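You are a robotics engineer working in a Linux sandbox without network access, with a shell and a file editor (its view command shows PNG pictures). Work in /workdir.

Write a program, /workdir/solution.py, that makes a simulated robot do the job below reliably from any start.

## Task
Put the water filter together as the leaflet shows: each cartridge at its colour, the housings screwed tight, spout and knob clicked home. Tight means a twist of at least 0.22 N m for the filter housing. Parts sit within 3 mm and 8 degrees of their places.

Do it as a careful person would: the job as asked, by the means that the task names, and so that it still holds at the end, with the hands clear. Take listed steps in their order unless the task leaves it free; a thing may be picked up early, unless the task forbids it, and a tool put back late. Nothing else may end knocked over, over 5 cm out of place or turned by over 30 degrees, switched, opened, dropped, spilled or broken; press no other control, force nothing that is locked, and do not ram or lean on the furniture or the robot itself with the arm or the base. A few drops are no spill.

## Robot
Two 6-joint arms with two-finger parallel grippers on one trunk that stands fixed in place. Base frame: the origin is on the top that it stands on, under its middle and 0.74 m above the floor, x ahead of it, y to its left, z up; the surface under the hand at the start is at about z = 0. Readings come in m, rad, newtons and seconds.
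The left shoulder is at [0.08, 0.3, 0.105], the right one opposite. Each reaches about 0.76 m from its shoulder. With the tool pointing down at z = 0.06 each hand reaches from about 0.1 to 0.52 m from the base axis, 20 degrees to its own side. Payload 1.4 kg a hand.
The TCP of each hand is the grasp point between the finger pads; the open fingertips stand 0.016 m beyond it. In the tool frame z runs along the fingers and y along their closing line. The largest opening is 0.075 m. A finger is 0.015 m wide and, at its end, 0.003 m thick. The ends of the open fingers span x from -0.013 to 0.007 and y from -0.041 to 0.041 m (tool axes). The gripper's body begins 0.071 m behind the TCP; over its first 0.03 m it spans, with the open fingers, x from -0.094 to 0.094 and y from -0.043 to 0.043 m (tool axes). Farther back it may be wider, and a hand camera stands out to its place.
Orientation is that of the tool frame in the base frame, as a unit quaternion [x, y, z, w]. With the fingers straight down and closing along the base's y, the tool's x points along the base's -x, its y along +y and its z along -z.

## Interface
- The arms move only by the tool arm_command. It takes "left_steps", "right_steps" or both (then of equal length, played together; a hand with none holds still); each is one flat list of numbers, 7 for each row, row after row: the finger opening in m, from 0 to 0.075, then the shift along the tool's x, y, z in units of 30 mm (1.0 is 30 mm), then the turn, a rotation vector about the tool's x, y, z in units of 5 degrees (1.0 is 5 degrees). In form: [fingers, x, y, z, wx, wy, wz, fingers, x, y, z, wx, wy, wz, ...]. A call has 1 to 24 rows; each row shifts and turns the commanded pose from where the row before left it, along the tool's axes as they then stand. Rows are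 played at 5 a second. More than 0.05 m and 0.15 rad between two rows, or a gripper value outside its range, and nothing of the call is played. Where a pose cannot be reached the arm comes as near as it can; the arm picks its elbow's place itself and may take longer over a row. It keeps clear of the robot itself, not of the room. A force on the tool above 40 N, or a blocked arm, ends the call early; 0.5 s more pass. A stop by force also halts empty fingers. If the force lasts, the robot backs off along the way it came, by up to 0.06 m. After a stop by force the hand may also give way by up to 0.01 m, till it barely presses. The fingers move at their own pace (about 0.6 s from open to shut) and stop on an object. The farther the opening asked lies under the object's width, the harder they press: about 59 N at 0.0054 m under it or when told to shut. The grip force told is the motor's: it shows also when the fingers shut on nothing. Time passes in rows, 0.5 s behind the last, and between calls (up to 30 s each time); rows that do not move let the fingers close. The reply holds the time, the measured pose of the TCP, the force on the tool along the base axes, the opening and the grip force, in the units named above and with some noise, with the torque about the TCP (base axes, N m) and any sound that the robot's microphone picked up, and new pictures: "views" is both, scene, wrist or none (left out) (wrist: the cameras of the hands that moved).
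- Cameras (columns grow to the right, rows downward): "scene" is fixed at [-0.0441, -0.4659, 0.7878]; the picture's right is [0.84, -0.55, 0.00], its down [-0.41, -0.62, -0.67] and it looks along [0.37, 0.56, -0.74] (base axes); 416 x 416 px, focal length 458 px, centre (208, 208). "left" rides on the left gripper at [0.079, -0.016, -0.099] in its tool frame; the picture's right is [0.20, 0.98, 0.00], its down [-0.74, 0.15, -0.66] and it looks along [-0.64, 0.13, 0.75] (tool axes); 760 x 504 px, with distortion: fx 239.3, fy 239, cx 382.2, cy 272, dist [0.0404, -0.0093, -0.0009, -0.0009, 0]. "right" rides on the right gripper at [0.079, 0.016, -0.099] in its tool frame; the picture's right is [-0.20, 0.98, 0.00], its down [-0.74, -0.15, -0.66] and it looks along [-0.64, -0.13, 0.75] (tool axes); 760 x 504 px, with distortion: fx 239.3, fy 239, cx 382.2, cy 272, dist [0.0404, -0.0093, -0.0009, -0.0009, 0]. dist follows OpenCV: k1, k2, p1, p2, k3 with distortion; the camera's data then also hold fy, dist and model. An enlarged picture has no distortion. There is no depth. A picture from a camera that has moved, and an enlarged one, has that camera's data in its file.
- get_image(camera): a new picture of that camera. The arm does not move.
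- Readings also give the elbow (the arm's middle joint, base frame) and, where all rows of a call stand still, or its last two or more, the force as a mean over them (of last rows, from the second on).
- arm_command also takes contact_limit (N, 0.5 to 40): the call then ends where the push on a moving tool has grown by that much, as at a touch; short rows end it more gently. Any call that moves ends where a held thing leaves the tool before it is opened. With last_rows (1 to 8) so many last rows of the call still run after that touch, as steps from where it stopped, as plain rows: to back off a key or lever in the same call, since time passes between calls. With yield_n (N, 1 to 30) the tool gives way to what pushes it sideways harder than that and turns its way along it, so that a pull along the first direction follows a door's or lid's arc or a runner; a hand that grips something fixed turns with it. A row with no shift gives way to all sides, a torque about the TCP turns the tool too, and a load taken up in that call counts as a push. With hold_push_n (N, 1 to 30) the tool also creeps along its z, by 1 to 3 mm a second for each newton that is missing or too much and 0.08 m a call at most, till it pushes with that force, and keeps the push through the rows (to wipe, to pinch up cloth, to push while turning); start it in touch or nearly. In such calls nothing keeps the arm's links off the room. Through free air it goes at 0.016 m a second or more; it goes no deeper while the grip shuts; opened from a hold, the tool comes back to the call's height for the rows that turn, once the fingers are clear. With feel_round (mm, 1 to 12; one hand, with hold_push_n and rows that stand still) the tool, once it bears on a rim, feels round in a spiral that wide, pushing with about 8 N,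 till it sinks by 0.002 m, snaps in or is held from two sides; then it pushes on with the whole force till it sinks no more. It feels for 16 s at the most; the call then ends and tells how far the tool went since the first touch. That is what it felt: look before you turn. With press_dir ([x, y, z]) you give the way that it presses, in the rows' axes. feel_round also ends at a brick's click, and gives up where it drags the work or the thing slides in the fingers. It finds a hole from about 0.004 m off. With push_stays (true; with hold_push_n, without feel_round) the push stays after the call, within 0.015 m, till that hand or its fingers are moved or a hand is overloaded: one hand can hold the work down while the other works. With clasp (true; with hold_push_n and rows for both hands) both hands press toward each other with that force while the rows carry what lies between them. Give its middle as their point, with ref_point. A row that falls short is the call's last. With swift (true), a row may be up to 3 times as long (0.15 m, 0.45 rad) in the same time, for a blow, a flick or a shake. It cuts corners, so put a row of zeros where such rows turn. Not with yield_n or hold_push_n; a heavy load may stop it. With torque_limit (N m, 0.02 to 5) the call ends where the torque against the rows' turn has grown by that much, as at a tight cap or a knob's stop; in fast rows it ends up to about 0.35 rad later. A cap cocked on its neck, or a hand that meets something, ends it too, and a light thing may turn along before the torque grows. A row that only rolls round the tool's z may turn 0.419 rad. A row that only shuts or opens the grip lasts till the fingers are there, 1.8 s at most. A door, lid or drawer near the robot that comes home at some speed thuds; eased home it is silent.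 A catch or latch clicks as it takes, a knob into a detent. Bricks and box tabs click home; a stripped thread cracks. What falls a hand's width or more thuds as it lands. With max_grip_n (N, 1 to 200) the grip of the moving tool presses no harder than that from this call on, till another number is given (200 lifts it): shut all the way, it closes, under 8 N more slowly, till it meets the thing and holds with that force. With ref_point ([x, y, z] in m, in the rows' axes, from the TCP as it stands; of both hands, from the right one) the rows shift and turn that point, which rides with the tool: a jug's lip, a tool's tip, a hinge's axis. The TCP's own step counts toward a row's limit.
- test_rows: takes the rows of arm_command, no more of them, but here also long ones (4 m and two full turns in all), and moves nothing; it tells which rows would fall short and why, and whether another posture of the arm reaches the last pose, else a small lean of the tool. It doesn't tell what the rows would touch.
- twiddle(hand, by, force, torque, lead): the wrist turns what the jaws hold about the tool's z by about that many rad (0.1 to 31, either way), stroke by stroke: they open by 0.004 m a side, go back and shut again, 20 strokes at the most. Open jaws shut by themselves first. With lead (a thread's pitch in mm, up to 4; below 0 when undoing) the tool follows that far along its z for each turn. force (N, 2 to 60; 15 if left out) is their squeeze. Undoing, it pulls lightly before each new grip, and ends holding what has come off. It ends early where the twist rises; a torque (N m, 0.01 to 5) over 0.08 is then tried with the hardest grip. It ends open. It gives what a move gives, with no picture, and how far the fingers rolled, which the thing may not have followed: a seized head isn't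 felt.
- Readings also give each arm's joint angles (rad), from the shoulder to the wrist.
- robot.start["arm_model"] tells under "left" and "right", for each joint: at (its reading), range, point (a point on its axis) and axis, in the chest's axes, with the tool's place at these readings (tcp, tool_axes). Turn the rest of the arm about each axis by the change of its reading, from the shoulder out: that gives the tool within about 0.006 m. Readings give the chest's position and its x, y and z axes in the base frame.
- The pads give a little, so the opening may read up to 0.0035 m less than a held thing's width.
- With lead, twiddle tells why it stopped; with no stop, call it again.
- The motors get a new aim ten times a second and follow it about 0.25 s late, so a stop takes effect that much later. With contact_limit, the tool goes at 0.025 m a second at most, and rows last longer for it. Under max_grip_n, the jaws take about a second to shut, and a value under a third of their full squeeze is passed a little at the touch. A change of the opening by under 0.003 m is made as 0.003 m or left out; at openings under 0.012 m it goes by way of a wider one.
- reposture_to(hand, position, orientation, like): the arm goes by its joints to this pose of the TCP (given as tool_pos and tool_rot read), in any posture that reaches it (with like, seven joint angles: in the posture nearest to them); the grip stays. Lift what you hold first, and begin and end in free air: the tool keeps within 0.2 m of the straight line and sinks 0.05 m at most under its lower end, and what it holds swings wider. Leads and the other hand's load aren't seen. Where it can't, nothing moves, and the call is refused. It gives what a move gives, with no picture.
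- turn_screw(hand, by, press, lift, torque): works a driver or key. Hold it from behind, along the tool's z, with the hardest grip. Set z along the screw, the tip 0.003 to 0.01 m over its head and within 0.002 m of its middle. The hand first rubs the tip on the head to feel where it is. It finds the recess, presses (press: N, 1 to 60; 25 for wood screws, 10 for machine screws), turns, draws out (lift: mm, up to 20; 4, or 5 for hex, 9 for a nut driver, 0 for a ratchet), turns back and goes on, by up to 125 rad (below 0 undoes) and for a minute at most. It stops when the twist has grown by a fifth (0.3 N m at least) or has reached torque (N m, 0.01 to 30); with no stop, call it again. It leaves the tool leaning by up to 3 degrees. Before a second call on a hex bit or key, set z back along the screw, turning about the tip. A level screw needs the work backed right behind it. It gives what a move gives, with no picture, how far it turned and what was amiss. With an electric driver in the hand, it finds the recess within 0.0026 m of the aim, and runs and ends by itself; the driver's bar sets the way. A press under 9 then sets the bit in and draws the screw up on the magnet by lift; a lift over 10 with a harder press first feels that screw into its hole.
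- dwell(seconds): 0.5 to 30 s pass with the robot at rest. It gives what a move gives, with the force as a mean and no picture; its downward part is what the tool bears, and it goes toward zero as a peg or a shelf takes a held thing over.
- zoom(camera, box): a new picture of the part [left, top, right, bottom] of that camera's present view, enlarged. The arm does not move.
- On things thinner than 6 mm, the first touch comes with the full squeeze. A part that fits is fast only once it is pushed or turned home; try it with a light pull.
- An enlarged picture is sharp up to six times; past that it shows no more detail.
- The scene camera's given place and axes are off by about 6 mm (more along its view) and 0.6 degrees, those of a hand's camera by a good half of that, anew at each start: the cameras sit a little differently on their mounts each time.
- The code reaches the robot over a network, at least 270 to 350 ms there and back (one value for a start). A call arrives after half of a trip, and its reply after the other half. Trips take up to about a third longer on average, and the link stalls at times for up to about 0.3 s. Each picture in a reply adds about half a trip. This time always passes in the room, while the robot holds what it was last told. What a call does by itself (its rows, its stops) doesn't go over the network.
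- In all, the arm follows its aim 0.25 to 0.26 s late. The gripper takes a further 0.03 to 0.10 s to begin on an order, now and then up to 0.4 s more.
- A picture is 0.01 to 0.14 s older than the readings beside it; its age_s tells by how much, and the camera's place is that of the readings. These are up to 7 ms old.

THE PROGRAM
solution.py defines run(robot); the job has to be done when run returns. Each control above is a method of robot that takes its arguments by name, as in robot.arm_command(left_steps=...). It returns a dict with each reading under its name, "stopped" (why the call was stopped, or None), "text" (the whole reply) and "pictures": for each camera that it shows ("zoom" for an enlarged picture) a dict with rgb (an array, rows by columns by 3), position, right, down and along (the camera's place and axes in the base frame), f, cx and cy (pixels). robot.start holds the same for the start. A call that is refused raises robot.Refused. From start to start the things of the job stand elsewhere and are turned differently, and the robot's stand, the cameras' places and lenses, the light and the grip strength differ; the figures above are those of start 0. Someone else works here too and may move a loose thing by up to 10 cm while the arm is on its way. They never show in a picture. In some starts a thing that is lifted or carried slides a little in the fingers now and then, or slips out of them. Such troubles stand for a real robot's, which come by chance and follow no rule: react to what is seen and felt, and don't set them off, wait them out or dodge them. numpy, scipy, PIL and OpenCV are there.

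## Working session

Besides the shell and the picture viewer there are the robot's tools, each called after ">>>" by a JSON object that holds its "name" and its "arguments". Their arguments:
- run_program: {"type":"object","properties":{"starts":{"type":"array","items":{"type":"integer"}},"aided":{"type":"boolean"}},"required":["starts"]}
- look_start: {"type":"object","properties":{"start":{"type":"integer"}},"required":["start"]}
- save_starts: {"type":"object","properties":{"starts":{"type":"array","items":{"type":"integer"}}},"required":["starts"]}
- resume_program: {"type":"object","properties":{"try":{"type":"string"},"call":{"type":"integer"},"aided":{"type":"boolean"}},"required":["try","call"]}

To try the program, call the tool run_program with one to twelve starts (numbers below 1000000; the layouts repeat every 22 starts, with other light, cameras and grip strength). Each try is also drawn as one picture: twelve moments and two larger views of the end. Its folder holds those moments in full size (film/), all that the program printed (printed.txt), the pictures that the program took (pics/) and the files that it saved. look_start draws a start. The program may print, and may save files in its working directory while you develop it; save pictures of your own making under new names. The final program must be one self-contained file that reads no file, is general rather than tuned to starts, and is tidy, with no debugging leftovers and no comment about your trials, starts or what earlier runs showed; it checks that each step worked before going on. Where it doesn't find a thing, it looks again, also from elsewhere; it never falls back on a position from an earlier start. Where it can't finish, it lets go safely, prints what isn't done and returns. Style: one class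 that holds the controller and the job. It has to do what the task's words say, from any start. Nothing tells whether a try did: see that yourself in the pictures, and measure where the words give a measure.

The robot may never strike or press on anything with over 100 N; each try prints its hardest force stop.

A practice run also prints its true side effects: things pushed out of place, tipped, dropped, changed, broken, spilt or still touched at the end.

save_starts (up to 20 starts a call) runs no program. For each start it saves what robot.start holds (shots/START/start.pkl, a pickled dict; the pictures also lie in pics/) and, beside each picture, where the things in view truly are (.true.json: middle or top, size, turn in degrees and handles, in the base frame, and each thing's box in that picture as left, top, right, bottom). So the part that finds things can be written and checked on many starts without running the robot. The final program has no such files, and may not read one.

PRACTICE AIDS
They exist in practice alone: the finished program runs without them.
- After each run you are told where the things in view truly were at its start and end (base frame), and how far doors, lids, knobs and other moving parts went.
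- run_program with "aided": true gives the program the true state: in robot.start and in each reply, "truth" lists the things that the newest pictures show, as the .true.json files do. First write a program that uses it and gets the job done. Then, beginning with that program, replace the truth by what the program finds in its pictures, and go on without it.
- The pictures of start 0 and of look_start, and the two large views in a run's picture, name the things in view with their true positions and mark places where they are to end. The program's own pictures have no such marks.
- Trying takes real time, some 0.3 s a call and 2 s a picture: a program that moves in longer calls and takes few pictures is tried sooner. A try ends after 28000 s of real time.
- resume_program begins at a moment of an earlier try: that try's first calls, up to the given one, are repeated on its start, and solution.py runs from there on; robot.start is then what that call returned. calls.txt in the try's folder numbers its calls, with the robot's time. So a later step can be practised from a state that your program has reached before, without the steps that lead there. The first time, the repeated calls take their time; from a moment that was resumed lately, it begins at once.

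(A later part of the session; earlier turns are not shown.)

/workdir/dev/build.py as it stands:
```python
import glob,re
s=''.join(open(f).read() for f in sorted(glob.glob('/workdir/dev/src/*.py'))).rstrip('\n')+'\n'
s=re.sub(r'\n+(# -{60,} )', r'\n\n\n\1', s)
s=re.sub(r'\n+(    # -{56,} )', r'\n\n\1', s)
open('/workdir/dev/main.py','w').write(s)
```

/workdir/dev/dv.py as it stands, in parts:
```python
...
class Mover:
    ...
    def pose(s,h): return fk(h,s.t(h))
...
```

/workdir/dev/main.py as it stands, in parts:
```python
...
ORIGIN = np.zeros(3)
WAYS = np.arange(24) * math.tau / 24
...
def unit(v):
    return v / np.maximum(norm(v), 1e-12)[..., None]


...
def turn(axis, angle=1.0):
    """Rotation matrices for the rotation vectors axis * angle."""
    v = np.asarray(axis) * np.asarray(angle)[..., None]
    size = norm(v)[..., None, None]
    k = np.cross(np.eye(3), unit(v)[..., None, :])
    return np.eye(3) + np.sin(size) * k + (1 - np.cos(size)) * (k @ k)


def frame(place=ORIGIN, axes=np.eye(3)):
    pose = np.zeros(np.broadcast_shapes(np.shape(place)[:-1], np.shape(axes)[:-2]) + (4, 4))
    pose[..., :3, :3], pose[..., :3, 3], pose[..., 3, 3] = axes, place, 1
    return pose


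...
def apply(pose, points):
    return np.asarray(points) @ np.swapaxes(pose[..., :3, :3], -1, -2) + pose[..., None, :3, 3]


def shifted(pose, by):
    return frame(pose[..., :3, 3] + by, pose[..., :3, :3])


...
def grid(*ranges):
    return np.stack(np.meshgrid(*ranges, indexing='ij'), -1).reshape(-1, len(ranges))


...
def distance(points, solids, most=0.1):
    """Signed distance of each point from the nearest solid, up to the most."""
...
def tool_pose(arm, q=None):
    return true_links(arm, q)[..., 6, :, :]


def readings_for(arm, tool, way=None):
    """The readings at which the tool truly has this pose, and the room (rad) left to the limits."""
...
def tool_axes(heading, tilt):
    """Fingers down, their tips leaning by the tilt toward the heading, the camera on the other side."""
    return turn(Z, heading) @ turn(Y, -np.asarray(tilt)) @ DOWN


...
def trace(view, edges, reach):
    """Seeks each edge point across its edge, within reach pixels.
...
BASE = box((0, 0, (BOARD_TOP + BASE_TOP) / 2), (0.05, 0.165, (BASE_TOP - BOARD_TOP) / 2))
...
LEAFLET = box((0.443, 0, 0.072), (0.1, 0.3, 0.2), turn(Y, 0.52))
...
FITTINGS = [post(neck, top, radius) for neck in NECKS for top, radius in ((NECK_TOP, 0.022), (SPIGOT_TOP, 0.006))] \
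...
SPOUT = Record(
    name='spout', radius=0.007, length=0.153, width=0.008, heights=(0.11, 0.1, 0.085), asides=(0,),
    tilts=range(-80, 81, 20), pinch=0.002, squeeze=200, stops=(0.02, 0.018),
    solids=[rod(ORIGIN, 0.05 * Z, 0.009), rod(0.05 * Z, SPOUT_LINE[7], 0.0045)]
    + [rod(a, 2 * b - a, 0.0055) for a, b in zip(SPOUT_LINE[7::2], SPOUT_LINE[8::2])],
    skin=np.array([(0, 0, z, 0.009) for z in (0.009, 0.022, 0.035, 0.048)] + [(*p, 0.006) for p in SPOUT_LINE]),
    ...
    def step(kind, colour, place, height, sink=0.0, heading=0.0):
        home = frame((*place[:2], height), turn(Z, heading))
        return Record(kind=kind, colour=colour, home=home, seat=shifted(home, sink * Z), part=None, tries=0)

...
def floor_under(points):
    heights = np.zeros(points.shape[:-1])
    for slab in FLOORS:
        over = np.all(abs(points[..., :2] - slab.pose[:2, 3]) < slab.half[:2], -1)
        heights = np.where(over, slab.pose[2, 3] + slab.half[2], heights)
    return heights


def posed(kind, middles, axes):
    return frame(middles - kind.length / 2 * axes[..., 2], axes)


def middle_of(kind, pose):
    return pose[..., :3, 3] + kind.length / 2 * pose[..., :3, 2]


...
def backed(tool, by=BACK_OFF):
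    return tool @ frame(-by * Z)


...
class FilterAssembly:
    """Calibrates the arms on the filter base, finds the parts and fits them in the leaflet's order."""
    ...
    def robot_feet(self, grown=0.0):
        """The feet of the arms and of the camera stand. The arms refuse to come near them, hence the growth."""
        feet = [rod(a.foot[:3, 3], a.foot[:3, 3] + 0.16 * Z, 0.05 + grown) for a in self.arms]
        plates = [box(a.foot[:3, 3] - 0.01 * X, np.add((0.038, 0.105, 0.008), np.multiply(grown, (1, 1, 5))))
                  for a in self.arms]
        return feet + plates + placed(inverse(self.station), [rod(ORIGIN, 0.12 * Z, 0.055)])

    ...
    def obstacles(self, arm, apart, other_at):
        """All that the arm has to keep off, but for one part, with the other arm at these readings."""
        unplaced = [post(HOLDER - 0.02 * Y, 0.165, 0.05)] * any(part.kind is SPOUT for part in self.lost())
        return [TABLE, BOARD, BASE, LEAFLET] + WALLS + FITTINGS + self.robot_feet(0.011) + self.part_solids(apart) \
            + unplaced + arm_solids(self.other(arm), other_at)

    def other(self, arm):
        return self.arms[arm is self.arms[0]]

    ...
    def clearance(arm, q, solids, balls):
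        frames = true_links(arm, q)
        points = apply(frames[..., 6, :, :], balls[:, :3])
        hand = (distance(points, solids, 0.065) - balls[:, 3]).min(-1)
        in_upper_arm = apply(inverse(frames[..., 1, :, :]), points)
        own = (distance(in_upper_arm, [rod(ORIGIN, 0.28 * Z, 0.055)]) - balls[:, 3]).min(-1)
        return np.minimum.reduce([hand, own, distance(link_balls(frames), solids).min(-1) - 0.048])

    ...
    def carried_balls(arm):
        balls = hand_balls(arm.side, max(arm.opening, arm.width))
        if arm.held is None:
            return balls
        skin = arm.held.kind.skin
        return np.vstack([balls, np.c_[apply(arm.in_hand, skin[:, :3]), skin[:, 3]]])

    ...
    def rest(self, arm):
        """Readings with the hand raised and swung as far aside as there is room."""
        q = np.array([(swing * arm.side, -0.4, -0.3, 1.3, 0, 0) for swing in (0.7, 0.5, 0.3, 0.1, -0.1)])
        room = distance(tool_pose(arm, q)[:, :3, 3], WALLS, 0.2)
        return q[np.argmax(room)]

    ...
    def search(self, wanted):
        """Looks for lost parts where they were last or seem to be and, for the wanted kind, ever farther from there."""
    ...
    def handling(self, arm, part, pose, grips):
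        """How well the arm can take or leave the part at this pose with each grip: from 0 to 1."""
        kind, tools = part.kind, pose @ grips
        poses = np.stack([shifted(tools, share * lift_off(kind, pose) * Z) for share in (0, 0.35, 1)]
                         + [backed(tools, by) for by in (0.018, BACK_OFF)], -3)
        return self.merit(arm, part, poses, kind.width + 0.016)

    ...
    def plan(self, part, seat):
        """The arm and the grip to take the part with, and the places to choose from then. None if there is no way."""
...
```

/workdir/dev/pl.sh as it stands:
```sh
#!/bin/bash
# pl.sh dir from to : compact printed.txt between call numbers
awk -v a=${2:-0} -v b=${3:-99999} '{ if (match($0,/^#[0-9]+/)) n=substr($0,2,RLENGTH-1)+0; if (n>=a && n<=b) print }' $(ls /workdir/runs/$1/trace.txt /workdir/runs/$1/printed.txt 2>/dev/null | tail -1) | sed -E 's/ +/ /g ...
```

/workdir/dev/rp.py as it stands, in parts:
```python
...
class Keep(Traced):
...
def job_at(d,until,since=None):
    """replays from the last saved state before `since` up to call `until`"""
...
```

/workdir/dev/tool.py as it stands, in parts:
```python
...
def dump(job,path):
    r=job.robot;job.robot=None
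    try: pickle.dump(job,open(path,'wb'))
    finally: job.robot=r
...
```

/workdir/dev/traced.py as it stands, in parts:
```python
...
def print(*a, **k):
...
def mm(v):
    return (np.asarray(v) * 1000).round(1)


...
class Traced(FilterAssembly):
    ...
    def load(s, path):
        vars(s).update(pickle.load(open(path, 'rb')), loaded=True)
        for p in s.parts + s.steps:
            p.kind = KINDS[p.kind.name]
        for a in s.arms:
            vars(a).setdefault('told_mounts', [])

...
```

View /workdir/pics/m.png

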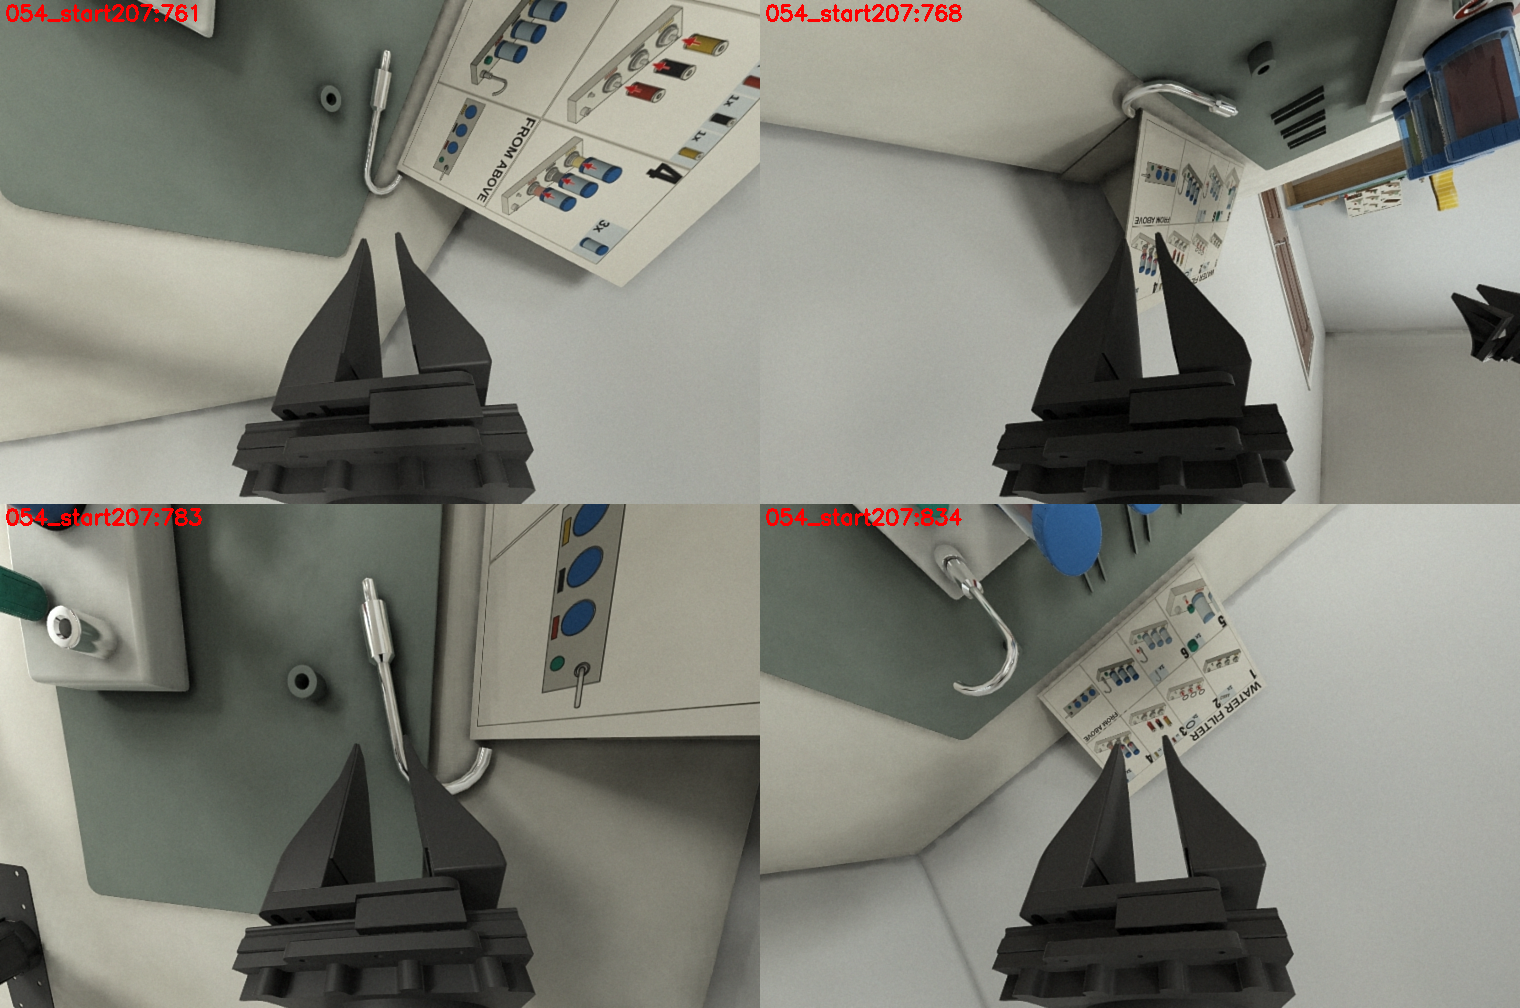

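```bash
cd /workdir/dev; cat > a.py <<'E'
from rp import *
class Got(Exception): pass
old=Keep.route
def route(s,arm,goal,*a):
    r=old(s,arm,goal,*a)
    if r is None and a==(0.01,0): 
        pickle.dump(({k:v for k,v in vars(s).items() if k not in('robot','reply','views','fits')},arm.name,goal),open(f'/tmp/noway_{sys.argv[1]}.pkl','wb'))
        balls=s.carried_balls(arm);ends=np.array([arm.q,goal]);sol=s.obstacles(arm,arm.held,s.other(arm).q)
        print(arm.name,'q',ends,'other',s.other(arm).q,'rest',s.rest(s.other(arm)))
        print('gaps',s.clearance(arm,ends,sol,balls),'tools',tool_pose(arm,ends)[:,:3,3],tool_pose(arm,ends)[:,:3,2],'room',readings_for(arm,tool_pose(arm,ends))[1])
        q=np.linspace(*ends,30);print(mm(s.clearance(arm,q,sol,balls)))
        raise Stop
    return r
Keep.route=route
j=job_at(sys.argv[1],int(sys.argv[2]),int(sys.argv[3]))
E
python a.py 054_start207 836 827 2>&1 | tail -14; grep -n -B12 "no free way" /workdir/runs/052_start98/trace.txt | cut -c1-150
```

```text
#831 1968s   look r 136 0.96 
#834 1978s   look r 69 1.0 
#834 1978s   spout yaw -90.2/-89.0 ERR [0.4 0.1 0. ] tilt 0.2/0 [(-0.2, 93), (0.2, 92), (-0.2, 91), (0.1, 83), (-3.6, 68), (-10.1, 50)] 0.72
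#834 1978s take chrome spout [  20.4 -137.7   47.1] ax [   1.   -3. 1000.] right  tilt 40 at [  0.5  -0.  112.2]
      no route (0.02, 0.5)
      no route (0.02, 0.1)
      no route (0.01, 0.1)
      no route (0.01, 0)
right q [[ 1.07    0.0939 -0.6412  1.3759 -0.3238  1.1934]
 [ 0.6603  0.0413 -0.0057  1.0575  0.574  -0.7185]] other [ 0.7042 -0.4074 -0.3185  1.2998 -0.0035  0.0026] rest [ 0.7 -0.4 -0.3  1.3  0.   0. ]
gaps [0.031 0.007] tools [[-0.0308 -0.1152  0.3521]
 [ 0.0205 -0.1708  0.1975]] [[ 0.6175  0.392  -0.6819]
 [ 0.0015  0.6449 -0.7643]] room [0.16   0.4784]
[31.  31.  31.  31.  31.  31.  31.  31.  31.  31.  31.  31.  31.  31.  31.  31.  31.  31.  29.7 24.1 18.7 13.5  8.6  4.2  0.3 -1.8  0.   2.6  4.9  7. ]
363-        twist 0.43
364-        twist 0.47
365-        twist 0.59
366-#628 1498s   look l 160 0.92 
367-        measure blue housing n1 good 80 share 0.95 score 0.60/1.00  [  0.4 -43.5  48.3] ax [   2.    2. 1000.] moved [ 0.6  0.6 -1.2] ERR [ 0.6  0
368-#628 1498s === step 8 blue housing try 5
369-#629 1498s === step 9 teal knob try 1
370-#630 1498s take teal knob [ 204.1 -115.7   10. ] ax [   0.   -0. 1000.] right  tilt 30 at [-3.   0.8 20.4]
371-      no route (0.02, 0.5)
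372-      no route (0.02, 0.1)
373-      no route (0.01, 0.1)
374-      no route (0.01, 0)
375:Setback: no free way.
```

```bash
cd /workdir/dev; python a.py 052_start98 640 629 2>&1 | tail -8; sed -n 375,400p /workdir/runs/052_start98/trace.txt | cut -c1-150; grep -c "no route" /workdir/runs/05[24]*/trace.txt | grep -v ":0"
```

```text
      no route (0.01, 0.1)
      no route (0.01, 0)
right q [[-0.5006 -0.3879 -0.3128  1.3078  0.0084  0.0009]
 [ 0.764   0.86   -0.7772  1.1806 -0.4256  1.0354]] other [ 0.7075 -0.4011 -0.329   1.3202 -0.0011  0.0011] rest [ 0.7 -0.4 -0.3  1.3  0.   0. ]
gaps [ 0.031  -0.0004] tools [[-0.0107 -0.5588  0.3759]
 [ 0.1769 -0.1085  0.0737]] [[ 0.7195 -0.3878 -0.5762]
 [ 0.483  -0.1293 -0.866 ]] room [0.2281 0.1288]
[31.  31.  31.  31.  31.  31.  31.  31.  31.  31.  31.  31.  31.  31.  31.  31.  31.  31.  31.  31.  31.  31.  31.  31.  31.  18.5  1.3 -4.4 -1.6 -0.4]
Setback: no free way.
#631 1508s === recover
#631 1508s === step 9 teal knob try 3
#632 1508s take teal knob [ 204.1 -115.7   10. ] ax [   0.   -0. 1000.] left  tilt -15 at [ 0.   3.  20.5]
#635 1542s   look l 56 0.84 
        measure teal knob n1 good 34 share 0.83 score 1.00/1.00  [ 205.3 -116.2    9.8] ax [   1.   -5. 1000.] moved [ 1.2 -0.5 -0.2] ERR [ 0.3  0.8 -
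#640 1553s   shut 24.3 41.9
#642 1555s   look l 40 0.82 
        inspect H0 [24, 16, 12] share 0.95 of 19 [ 201.9 -117.5   31.2] ax [  22.  -14. 1000.] moved [-0.2 -1.4 -0.6] ERR [-1.9  0.3 -5.8] tilt 1.5/0
#648 1584s   look l 63 0.88 
        inspect H0 [24, 16, 10] share 0.95 of 19 [ -24.6 -115.3   99.3] ax [  -1.    8. 1000.] moved [ 0. -0. -0.] ERR [0.4 0.8 1.3] tilt 0.5/1
#653 1594s   lower 15.0 [ -26.  -114.2   63.8] ax [   2.    1. 1000.]
#654 1594s   look l 57 0.88 
        inspect H0 [16, 8, 2] share 0.79 of 19 [ -26.4 -114.2   62.5] ax [   7.   -1. 1000.] moved [-0.6 -0.2 -1.2] ERR [ 0.7 -0.2 -0.5] tilt 0.4/1
#655 1597s   lower 13.0 [ -26.  -113.6   61.5] ax [   1.   -1. 1000.]
#657 1600s   press 2.5 [ -26.  -112.9   50.1] ax [   0.   -5. 1000.] [1.6, -1.3, 5.1] 
#658 1602s   press 7 [ -26.7 -112.8   49. ] ax [   5.  -11. 1000.] [0.4, -0.1, 10.3] 
      #659  heard: snap
#659 1603s   press 12 [ -27.  -112.2   48.1] ax [   7.  -10. 1000.] [0.2, -1.5, 16.0] CLICK
#660 1605s   press 16 [ -27.2 -111.4   47.7] ax [   5.  -12. 1000.] [0.0, -1.9, 19.9] CLICK
#664 1611s   look l 76 0.79 
        measure teal knob n1 good 30 share 0.75 score 1.00/1.00  [ -26.1 -113.6   48.4] ax [   1.    8. 1000.] moved [-0.1  0.5 -0.6] ERR [-0.1  0.5 -
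#664 1611s === step 9 teal knob try 4
#665 1611s === step 10 chrome spout try 1
#666 1611s take chrome spout [ 150.8 -159.8   11.8] ax [ -6. -60. 998.] right  tilt 40 at [  0.5  -0.  112.2]
#671 1633s   look r 95 0.89 
/workdir/runs/052_start75/trace.txt:2
/workdir/runs/052_start89/trace.txt:1
/workdir/runs/052_start94/trace.txt:1
/workdir/runs/052_start98/trace.txt:6
/workdir/runs/054_start205/trace.txt:1
/workdir/runs/054_start207/trace.txt:4
/workdir/runs/054_start208/trace.txt:2
/workdir/runs/054_start216/trace.txt:1
```

```bash
cd /workdir/dev; cat > a2.py <<'E'
from rp import *
st,name,goal=pickle.load(open('/tmp/noway_054_start207.pkl','rb'))
s=Keep.__new__(Keep);vars(s).update(st)
arm=s.arms[name=='right'];balls=s.carried_balls(arm);sol=s.obstacles(arm,None,s.other(arm).q)
print(arm.opening,arm.width)
tool=tool_pose(arm,goal)
for nm,w in (('back',backed(tool,.06)),('up',shifted(tool,.06*Z))):
    q=np.linspace(goal,readings_for(arm,w)[0],13);print(nm,mm(s.clearance(arm,q,sol,balls)))
pts=apply(tool,balls[:,:3])
for i,so in enumerate(sol):
    d=(distance(pts,[so])-balls[:,3]);
    if d.min()<.02: print(i,mm(so.pose[:3,3]),mm(d.min()),mm(balls[d.argmin()]))
E
python a2.py
```

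```text
0.024 0.0237
back [ 7.   6.2  5.6  5.3  5.2  6.6  9.2 12.5 16.3 20.5 25.  29.7 31. ]
up [ 7.   6.   5.6  5.4  6.5  9.2 12.8 16.9 21.3 25.9 30.5 31.  31. ]
29 [  20.6 -139.1  172. ] 17.5 [-4. 12. 16.  0.]
30 [  20.6 -147.6  186.3] 8.3 [-4. 12. 16.  0.]
31 [  20.5 -162.1  194.5] 7.0 [-1.5 12.5  0.   0. ]
32 [  20.5 -178.8  194.3] 7.1 [ 7.  12.5  0.   0. ]
33 [  20.4 -193.1  185.7] 12.3 [ 7.  12.5  0.   0. ]
```

```bash
cd /workdir/dev; cat > a3.py <<'E'
from rp import *
st=pickle.load(open('/workdir/runs/054_start207/state761.pkl','rb'))
s=Keep.__new__(Keep);s.load('/workdir/runs/054_start207/state761.pkl')
part=s.parts[0];print(part.kind.name)
def pose(p,ax,yaw):
    z=unit(np.array(ax,float));x=np.array([math.cos(yaw),math.sin(yaw),-.12]);x=unit(x-z*(x@z));return frame(np.array(p)/1000,np.c_[x,np.cross(z,x),z])
for P in (pose([189.8,-98.3,21.8],[251,-967,-40],.26),pose([191.5,-97,20],[220,-973,-30],.22)):
  part.pose=P;part.awkward=2
  for pinch in (.002,.011):
    h,t=grid((.11,.1,.085,.07,.06),np.radians(np.arange(-80,281,20))).T
    tools=frame(np.c_[0*h,0*h,h],tool_axes(0,t))@frame((-.001,0,-pinch))
    g=frame(ORIGIN,turn(Z,WAYS))@tools[:,None]
    for arm in s.arms:
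        m=s.handling(arm,part,P,g)
        print(pinch,arm.name,[(round(h[i]*1000),round(math.degrees(t[i])),k*15,round(m[i,k],3)) for i,k in zip(*np.nonzero(m))if m[i,k]>0.3*m.max()][:40])
E
python a3.py | sed 's/np.float64//g; s/np.int64//g' | cut -c1-900
```

```text
spout
0.002 left [(110, 120, (300), (0.0)), (110, 120, (315), (0.0)), (100, 120, (315), (0.0)), (100, 140, (270), (0.0)), (85, 120, (315), (0.0)), (85, 140, (270), (0.0)), (85, 140, (285), (0.0)), (70, 140, (270), (0.0)), (70, 140, (285), (0.0)), (60, 100, (300), (0.0)), (60, 140, (270), (0.0)), (60, 140, (285), (0.0))]
0.002 right [(110, -60, (120), (0.0)), (110, 80, (300), (0.0)), (110, 80, (315), (0.0)), (110, 240, (120), (0.0)), (100, -80, (120), (0.0)), (100, -80, (135), (0.0)), (100, -60, (135), (0.0)), (100, 80, (300), (0.0)), (100, 100, (300), (0.0)), (100, 240, (120), (0.0)), (100, 260, (135), (0.0)), (100, 280, (120), (0.0)), (100, 280, (135), (0.0)), (85, -80, (120), (0.0)), (85, -60, (150), (0.0)), (85, 80, (285), (0.0)), (85, 100, (285), (0.0)), (85, 260, (120), (0.0)), (85, 280, (120), (0.0)), (70, -60, (135), (0.0)), (70, -60, (150), (0.0)), (70, 80, (300), (0.0)), (70, 100, (285), (0.0)), (70, 100, (300), (0.0)), (70, 240, (135), (0.0)), (60, -80, (120), (0.0)), (60, -80, (135), (0.0)), (60, -80, (150), (0.0)), (60, -60, (150), (0.0)), (60, 60, (300), (0.0)), (60, 80, (300), (0.0)), (60, 100, (300), (0.0)), (60, 280, (120), (0.0)), (60, 280, (135), (0.0)), (60, 280, (150), (0.0))]
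0.011 left [(110, 140, (270), (0.001)), (110, 140, (285), (0.001)), (100, 140, (270), (0.001)), (100, 140, (285), (0.001)), (85, 120, (285), (0.001)), (85, 140, (270), (0.001)), (85, 140, (285), (0.001)), (70, 120, (285), (0.002)), (70, 140, (270), (0.002)), (70, 140, (285), (0.001)), (60, 120, (285), (0.002)), (60, 140, (270), (0.002)), (60, 140, (285), (0.001))]
0.011 right [(60, 80, (285), (0.416)), (60, 100, (285), (0.315))]
0.002 left [(110, 120, (300), (0.0)), (100, 120, (300), (0.0)), (100, 120, (330), (0.0)), (85, 120, (300), (0.0)), (85, 120, (315), (0.0)), (70, 120, (315), (0.0)), (70, 140, (270), (0.0)), (60, 100, (315), (0.0)), (60, 120, (315), (0.0)), (60, 140, (270), (0.0))]
0.002 right [(110, -80, (120), (0.0)), (110, -80, (135), (0.0)), (110, -60, (120), (0.0)), (110, -60, (135), (0.0)), (110, 60, (285), (0.0)), (110, 280, (120), (0.0)), (110, 280, (135), (0.0)), (100, -80, (135), (0.0)), (100, -60, (105), (0.0)), (100, -60, (120), (0.0)), (100, 260, (135), (0.0)), (100, 260, (150), (0.0)), (100, 280, (135), (0.0)), (85, -60, (120), (0.0)), (85, 80, (300), (0.0)), (70, -80, (120), (0.0)), (70, -80, (135), (0.0)), (70, -60, (135), (0.0)), (70, 260, (135), (0.0)), (70, 280, (120), (0.0)), (70, 280, (135), (0.0)), (60, -80, (120), (0.0)), (60, 280, (120), (0.0))]
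0.011 left [(110, 140, (270), (0.001)), (110, 140, (285), (0.0)), (100, 120, (285), (0.0)), (100, 140, (270), (0.001)), (100, 140, (285), (0.001)), (85, 120, (285), (0.001)), (85, 140, (270), (0.001)), (85, 140, (285), (0.001)), (70, 120, (285), (0.001)), (70, 140, (270), (0.001)), (70, 140, (285), (0.001)), (60, 120, (285), (0.001)), (60, 140, (270), (0.001))]
0.011 right [(110, -80, (105), (0.001)), (110, 60, (285), (0.001)), (110, 80, (285), (0.001)), (110, 100, (285), (0.001)), (110, 280, (105), (0.001)), (100, -80, (105), (0.001)), (100, 60, (285), (0.001)), (100, 80, (285), (0.001)), (100, 100, (285), (0.001)), (100, 280, (105), (0.001)), (85, -80, (105), (0.001)), (85, -60, (105), (0.001)), (85, 60, (285), (0.001)), (85, 80, (285), (0.001)), (85, 100, (285), (0.001)), (85, 280, (105), (0.001)), (70, -80, (105), (0.001)), (70, -60, (105), (0.001)), (70, 60, (285), (0.001)), (70, 80, (285), (0.001)), (70, 100, (285), (0.001)), (70, 280, (105), (0.001)), (60, -80, (105), (0.001)), (60, -60, (105), (0.001)), (60, 60, (285), (0.001)), (60, 80, (285), (0.002)), (60, 100, (285), (0.001)), (60, 260, (120), (0.001)), (60, 280, (105), (0.001))]
```

```bash
cd /workdir/dev; cat > a4.py <<'E'
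from rp import *
import time
def state_for(d,step):
    t=open(f'/workdir/runs/{d}/trace.txt').read();n=int(re.search(r'#(\d+) \d+s === step %d '%step,t).group(1))
    ns=sorted(int(re.findall(r'state(\d+)',f)[0]) for f in glob.glob(f'/workdir/runs/{d}/state*.pkl'));n=max(k for k in ns if k<=n)
    s=FilterAssembly.__new__(FilterAssembly);Traced.load(s,f'/workdir/runs/{d}/state{n}.pkl');return s
if __name__=='__main__':
  rng=np.random.default_rng(1);res=[]
  for d in ('054_start207','054_start214','054_start212','054_start200'):
    s=state_for(d,10);part=s.parts[0];step=s.steps[10]
    k=0
    while k<int(sys.argv[1]):
        mid=np.array([rng.uniform(-.08,.28),rng.uniform(-.33,-.02),0]);R=turn(Z,rng.uniform(0,6.28))@turn(X,rng.choice([-1,1])*1.615)
        P=posed(SPOUT,mid,R);sk=apply(P,SPOUT.skin[:,:3]);P=shifted(P,np.max(floor_under(sk)+SPOUT.skin[:,3]-.0015-sk[:,2])*Z);sk=apply(P,SPOUT.skin[:,:3])
        if P[2,3]>.025 or np.min(distance(sk,[BASE,LEAFLET]+FITTINGS+s.robot_feet())-SPOUT.skin[:,3])<0: continue
        k+=1;t=time.time();got=None
        for aw in range(3):
            part.pose=P;part.awkward=aw
            if r:=s.plan(part,step.seat): got=aw;break
        v=0
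        if r:
            arm,g,places=r;v=s.handling(arm,part,part.pose,g[None])[0]
        res.append((got,v));print(d,mm(middle_of(SPOUT,P)),mm(P[:3,2]),got,round(v,3),r and r[0].name,round(time.time()-t,1),flush=True)
  print('none',sum(g is None for g,v in res),'makeshift',sum(g is not None and v<.01 for g,v in res),'of',len(res))
E
python a4.py 15 > a4_0.txt; tail -62 a4_0.txt | awk '{print}' | cut -c1-110
```

```text
054_start207 [  32.3 -198.8   17.7] [-883.5 -466.3  -44.2] 2 0.001 right 4.0
054_start207 [ 113.7 -227.8   17.7] [-970.6 -236.4  -44.2] 2 0.0 left 3.6
054_start207 [  -6.8 -248.7   17.7] [999.   -0.1 -44.2] 2 0.482 right 2.8
054_start207 [ 250.2 -317.7   17.7] [-176.8  983.2  -44.2] 2 0.001 right 3.6
054_start207 [ 133.5 -249.4   17.7] [-845.3 -532.4  -44.2] 2 0.0 left 3.9
054_start207 [ 208.9 -270.7   17.7] [-489.6  870.8  -44.2] 2 0.366 right 2.9
054_start207 [  18.7 -327.8   16.6] [ 790.9 -610.4  -44.2] 2 0.002 right 3.7
054_start207 [179.2 -71.   17.7] [-979.2 -197.9  -44.2] 2 0.0 right 3.8
054_start207 [150.2 -80.4  17.7] [229.1 972.4 -44.2] 2 0.435 left 2.7
054_start207 [ 132.2 -322.4   17.3] [ 884.7 -464.   -44.2] 2 0.0 right 3.6
054_start207 [  55.1 -231.8   17.7] [ 931.1 -362.   -44.2] 2 0.397 right 2.6
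054_start207 [  71.6 -297.2   17.5] [ 740.3 -670.8  -44.2] 2 0.003 right 3.9
054_start207 [   7.6 -250.4   17.7] [ 443.2 -895.3  -44.2] 2 0.509 right 3.4
054_start207 [ -40.5 -267.    16.6] [-976.8 -209.7  -44.2] 2 0.001 left 3.7
054_start207 [ 250.4 -116.2   17.7] [ -0.6 999.  -44.2] None 0 None 3.6
054_start214 [ -52.2 -178.6   16.6] [-971.7  231.9  -44.2] 2 0.001 right 4.3
054_start214 [ 196.8 -167.1   17.7] [-804.4  592.4  -44.2] 2 0.002 left 4.5
054_start214 [  64.6 -238.5   17.7] [-820.7 -569.7  -44.2] 2 0.002 right 4.4
054_start214 [ 150.9 -211.9   17.7] [-677.9 -733.8  -44.2] 2 0.002 right 4.6
054_start214 [ 101.4 -324.8   17.7] [ 41.9 998.1 -44.2] 2 0.473 right 4.8
054_start214 [ 193.9 -321.8   17. ] [-329.  -943.3  -44.2] 2 0.001 right 4.3
054_start214 [ 122.3 -209.8   17.7] [965.6 256.1 -44.2] 2 0.0 left 4.3
054_start214 [137.8 -63.   17.7] [ 992.6 -112.8  -44.2] 2 0.0 right 4.3
054_start214 [ 110.5 -140.4   17.7] [ 211.  -976.5  -44.2] 2 0.001 right 4.5
054_start214 [ 262.7 -282.2   17.7] [  63.  -997.   -44.2] 0 0.547 right 0.8
054_start214 [ -63.4 -275.8   16.6] [-932.7  357.8  -44.2] 2 0.002 right 4.5
054_start214 [ 113.3 -190.2   17.7] [267.8 962.5 -44.2] 2 0.0 left 4.3
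054_start214 [ 258.  -323.    16.2] [ 674.9 -736.6  -44.2] 2 0.249 right 4.3
054_start214 [  15.2 -240.6   17.7] [ 575.3 -816.8  -44.2] 2 0.506 right 4.4
054_start214 [ -72.9 -304.6   16.2] [-976.8  209.7  -44.2] 2 0.711 left 3.2
054_start212 [ -32.4 -210.1   17.3] [-846.8 -530.1  -44.2] 2 0.0 left 4.3
054_start212 [ 144.  -293.8   17.7] [ 651.8 -757.1  -44.2] None 0 None 4.2
054_start212 [  87.7 -301.5   17.7] [-734.4  677.3  -44.2] 2 0.002 right 4.4
054_start212 [ -71.4 -309.7   17.7] [224.2 973.5 -44.2] 2 0.535 right 3.2
054_start212 [152.5 -36.5  17.7] [811.1 583.2 -44.2] 2 0.0 left 4.3
054_start212 [ -56.5 -278.5   17.7] [984.7 168.6 -44.2] 2 0.0 right 4.2
054_start212 [ 118.1 -157.2   17.7] [  -7.9 -999.   -44.2] 2 0.491 right 3.3
054_start212 [ 221.5 -312.7   17.6] [658.8 751.  -44.2] 2 0.0 right 4.4
054_start212 [ 260.9 -128.9   17. ] [ 506.8 -861.   -44.2] 2 0.002 right 4.5
054_start212 [ -61.2 -264.5   17.6] [-760.7  647.6  -44.2] 2 0.505 right 3.2
054_start212 [ 150.4 -315.6   17.7] [-416.1  908.2  -44.2] 2 0.498 right 3.1
054_start212 [ -51.2 -245.7   17.7] [ 459.5 -887.1  -44.2] 2 0.533 right 3.2
054_start212 [  16.2 -242.2   17.7] [-892.8 -448.3  -44.2] 2 0.002 right 4.4
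054_start212 [ 188.5 -290.7   16.6] [937.9 344.  -44.2] None 0 None 4.3
054_start212 [ 114.8 -263.9   17.7] [983.4 176.  -44.2] None 0 None 0.4
054_start200 [ 163.2 -266.8   17.7] [796.4 603.2 -44.2] 2 0.0 right 4.8
054_start200 [  74.  -292.    17.3] [-215.9 -975.4  -44.2] 2 0.002 right 4.8
054_start200 [168.9 -71.8  17.7] [-780.5 -623.6  -44.2] 2 0.511 left 3.8
054_start200 [ -43.8 -182.2   17.7] [ 766.3 -640.9  -44.2] 2 0.002 right 4.9
054_start200 [ -66.1 -301.6   17.7] [ 967.5 -249.1  -44.2] 2 0.555 right 4.7
054_start200 [ 165.3 -193.6   17.7] [502.  863.7 -44.2] 2 0.002 left 4.9
054_start200 [  71.3 -183.4   17.7] [950.9 306.3 -44.2] 2 0.002 right 4.9
054_start200 [ 228.1 -261.5   17.7] [-864.7  500.4  -44.2] 2 0.001 right 5.0
054_start200 [180.4 -80.4  17.7] [-990.3 -131.9  -44.2] 2 0.0 left 4.9
054_start200 [209.  -54.6  17.7] [-559.6 -827.6  -44.2] 2 0.002 right 5.1
054_start200 [ 245.4 -299.7   16.6] [701.  711.8 -44.2] None 0 None 4.8
054_start200 [ -72.9 -240.5   17.7] [980.9 189.2 -44.2] 2 0.349 left 4.9
054_start200 [200.  -41.8  17.7] [-715.1 -697.7  -44.2] 2 0.002 left 5.1
054_start200 [ -70.8 -277.9   17.7] [999.   -5.8 -44.2] 2 0.002 right 4.9
054_start200 [  49.3 -303.    17.7] [727.2 685.  -44.2] 2 0.566 right 5.2
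none 5 makeshift 36 of 60
```

```bash
cd /workdir/dev; N=400 ./pl.sh 054_start216 0 75 | cut -c1-170 | grep -E "TRUTH|prepared|housing \[" | head; N=400 ./pl.sh 054_start216 340 400 | cut -c1-200 | head -60
```

```text
#11 33s TRUTH filter housing [203. -71. 37.] 90 157.0
#21 63s TRUTH filter housing [81. -24. 27.] 90 -19.0
#42 125s prepared; station [286.6 142. -0. ] ['yellow', 'black', 'red']
 blue housing [60. -270.4 10. ] ax [0. -0. 1000.] vote 0.0 
 blue housing [-48.7 -309.8 36.8] ax [685. -728. -0.] vote 1.98 
 blue housing [-217.6 -222. 26.8] ax [319. 948. -0.] vote 0.98 
#345 804s look l 106 0.92 
 blue housing n1 77 0.95 0.63/0.87 [-0.2 120.6 47.9] ax [2. -2. 1000.] moved [-0.1 0.5 -1.6] ERR [0.9 0.5 -2.1] tilt 0.1/0
#345 804s === step 6 blue housing try 3
#346 804s === step 7 blue housing try 1
#347 804s take blue housing [-217.6 -222. 26.8] ax [319. 948. -0.] left tilt -45 at [-2. -0.5 100.7]
#350 821s look l 25 0.62 
 blue housing n1 53 0.87 0.41/1.00 [-216.3 -224.2 26.6] ax [317. 948. -3.] moved [1.3 -2.1 -0.4] ERR [0.5 -2. -0.6] tilt 90.2/90
 #352 left hand out of reach, approached as far as the arm can: row 2 (row 2: the arm would meet the robot's body; short by 0.004 m and 0.0 rad)
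Setback: the fingers met something on their way to the housing.
#353 827s === recover
#356 836s look l 128 0.92 
 black cartridge n1 68 0.88 0.00/0.00 [-0.7 38.8 62.5] ax [-1. 7. 1000.] moved [-0.7 1.1 1. ] ERR [0.3 0.1 0.5] tilt 0.4/0
#358 840s look l 136 0.94 
 red cartridge n1 68 0.94 0.92/1.00 [-0.2 -43.7 61.2] ax [2. 8. 1000.] moved [-0.1 0.7 -0.3] ERR [0.9 -0.3 -0.8] tilt 0.5/0
#358 840s === step 7 blue housing try 3
#359 840s take blue housing [-216.3 -224.2 26.8] ax [317. 948. 0.] left tilt -60 at [-2.2 -0.6 100.1]
#361 852s look l 43 0.96 
 blue housing n1 65 0.86 0.60/1.00 [-216.9 -223.7 25.9] ax [320. 948. 0.] moved [-0.5 0.4 -0.9] ERR [0. -1.6 -1.1] tilt 90.0/90
 #363 left hand out of reach, approached as far as the arm can: row 1 (row 1: the arm would meet the robot's body; short by 0.005 m and 0.0 rad)
Setback: the fingers met something on their way to the housing.
#364 858s === recover
#367 866s look l 167 0.94 
 black cartridge n1 67 0.87 0.00/0.00 [-0.3 39. 62.7] ax [-1. 7. 1000.] moved [-0.4 1.3 1.2] ERR [0.6 0.3 0.7] tilt 0.4/0
#369 870s look l 144 0.94 
 red cartridge n1 69 0.86 0.88/1.00 [-0.2 -43.4 62.1] ax [0. 7. 1000.] moved [-0.2 0.9 0.6] ERR [0.8 -0.1 0.1] tilt 0.4/0
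#369 870s === step 7 blue housing try 5
#370 870s take blue housing [-216.9 -223.7 26.8] ax [320. 948. -0.] right tilt 90 at [-1.9 -0.5 101. ]
#375 900s look r 46 0.92 
 blue housing n1 61 0.84 0.79/1.00 [-216.3 -223.1 26. ] ax [319. 948. -2.] moved [0.5 0.5 -1. ] ERR [0.5 -1.1 -1.2] tilt 90.1/90
#378 908s shut 52.6 34.9
#380 910s look r 35 0.78 
 inspect H0 [46, 45, 41] 0.85 of 53 [-214.3 -222.2 50.1] ax [311. 950. 16.] moved [0.6 -0.8 -1.2] ERR [1.1 0. -2. ] tilt 89.1/90
#385 935s look r 0 0.0 UNS
 inspect H0 [54, 50, 45] 0.87 of 53 [107.1 -393.4 85.2] ax [-2. -1000. -24.] moved [0.3 1. 1.8] ERR [1. 1.6 -2.1] tilt 91.4/90
#385 935s set down at [108. -394. 26.8] [-0. -1. 0.]
#390 944s lower 8.0 [108.5 -395.9 35.1] ax [-7. -1000. -1.]
#392 947s press 2.5 [106.9 -396.3 24. ] ax [-0. -1000. 6.] [1.0, 0.3, 2.1] 
#395 953s === step 7 blue housing try 6
#396 953s take blue housing [-48.7 -309.8 36.8] ax [685. -728. -0.] right tilt 60 at [-1.1 -0.6 76.9]
#398 959s look r 41 0.93 
 blue housing n1 61 0.72 0.68/1.00 [-48.9 -313.1 38.6] ax [689. -725. -4.] moved [0.1 -3.2 1.6] ERR [-1.3 -1.7 1.4] tilt 90.3/90
```

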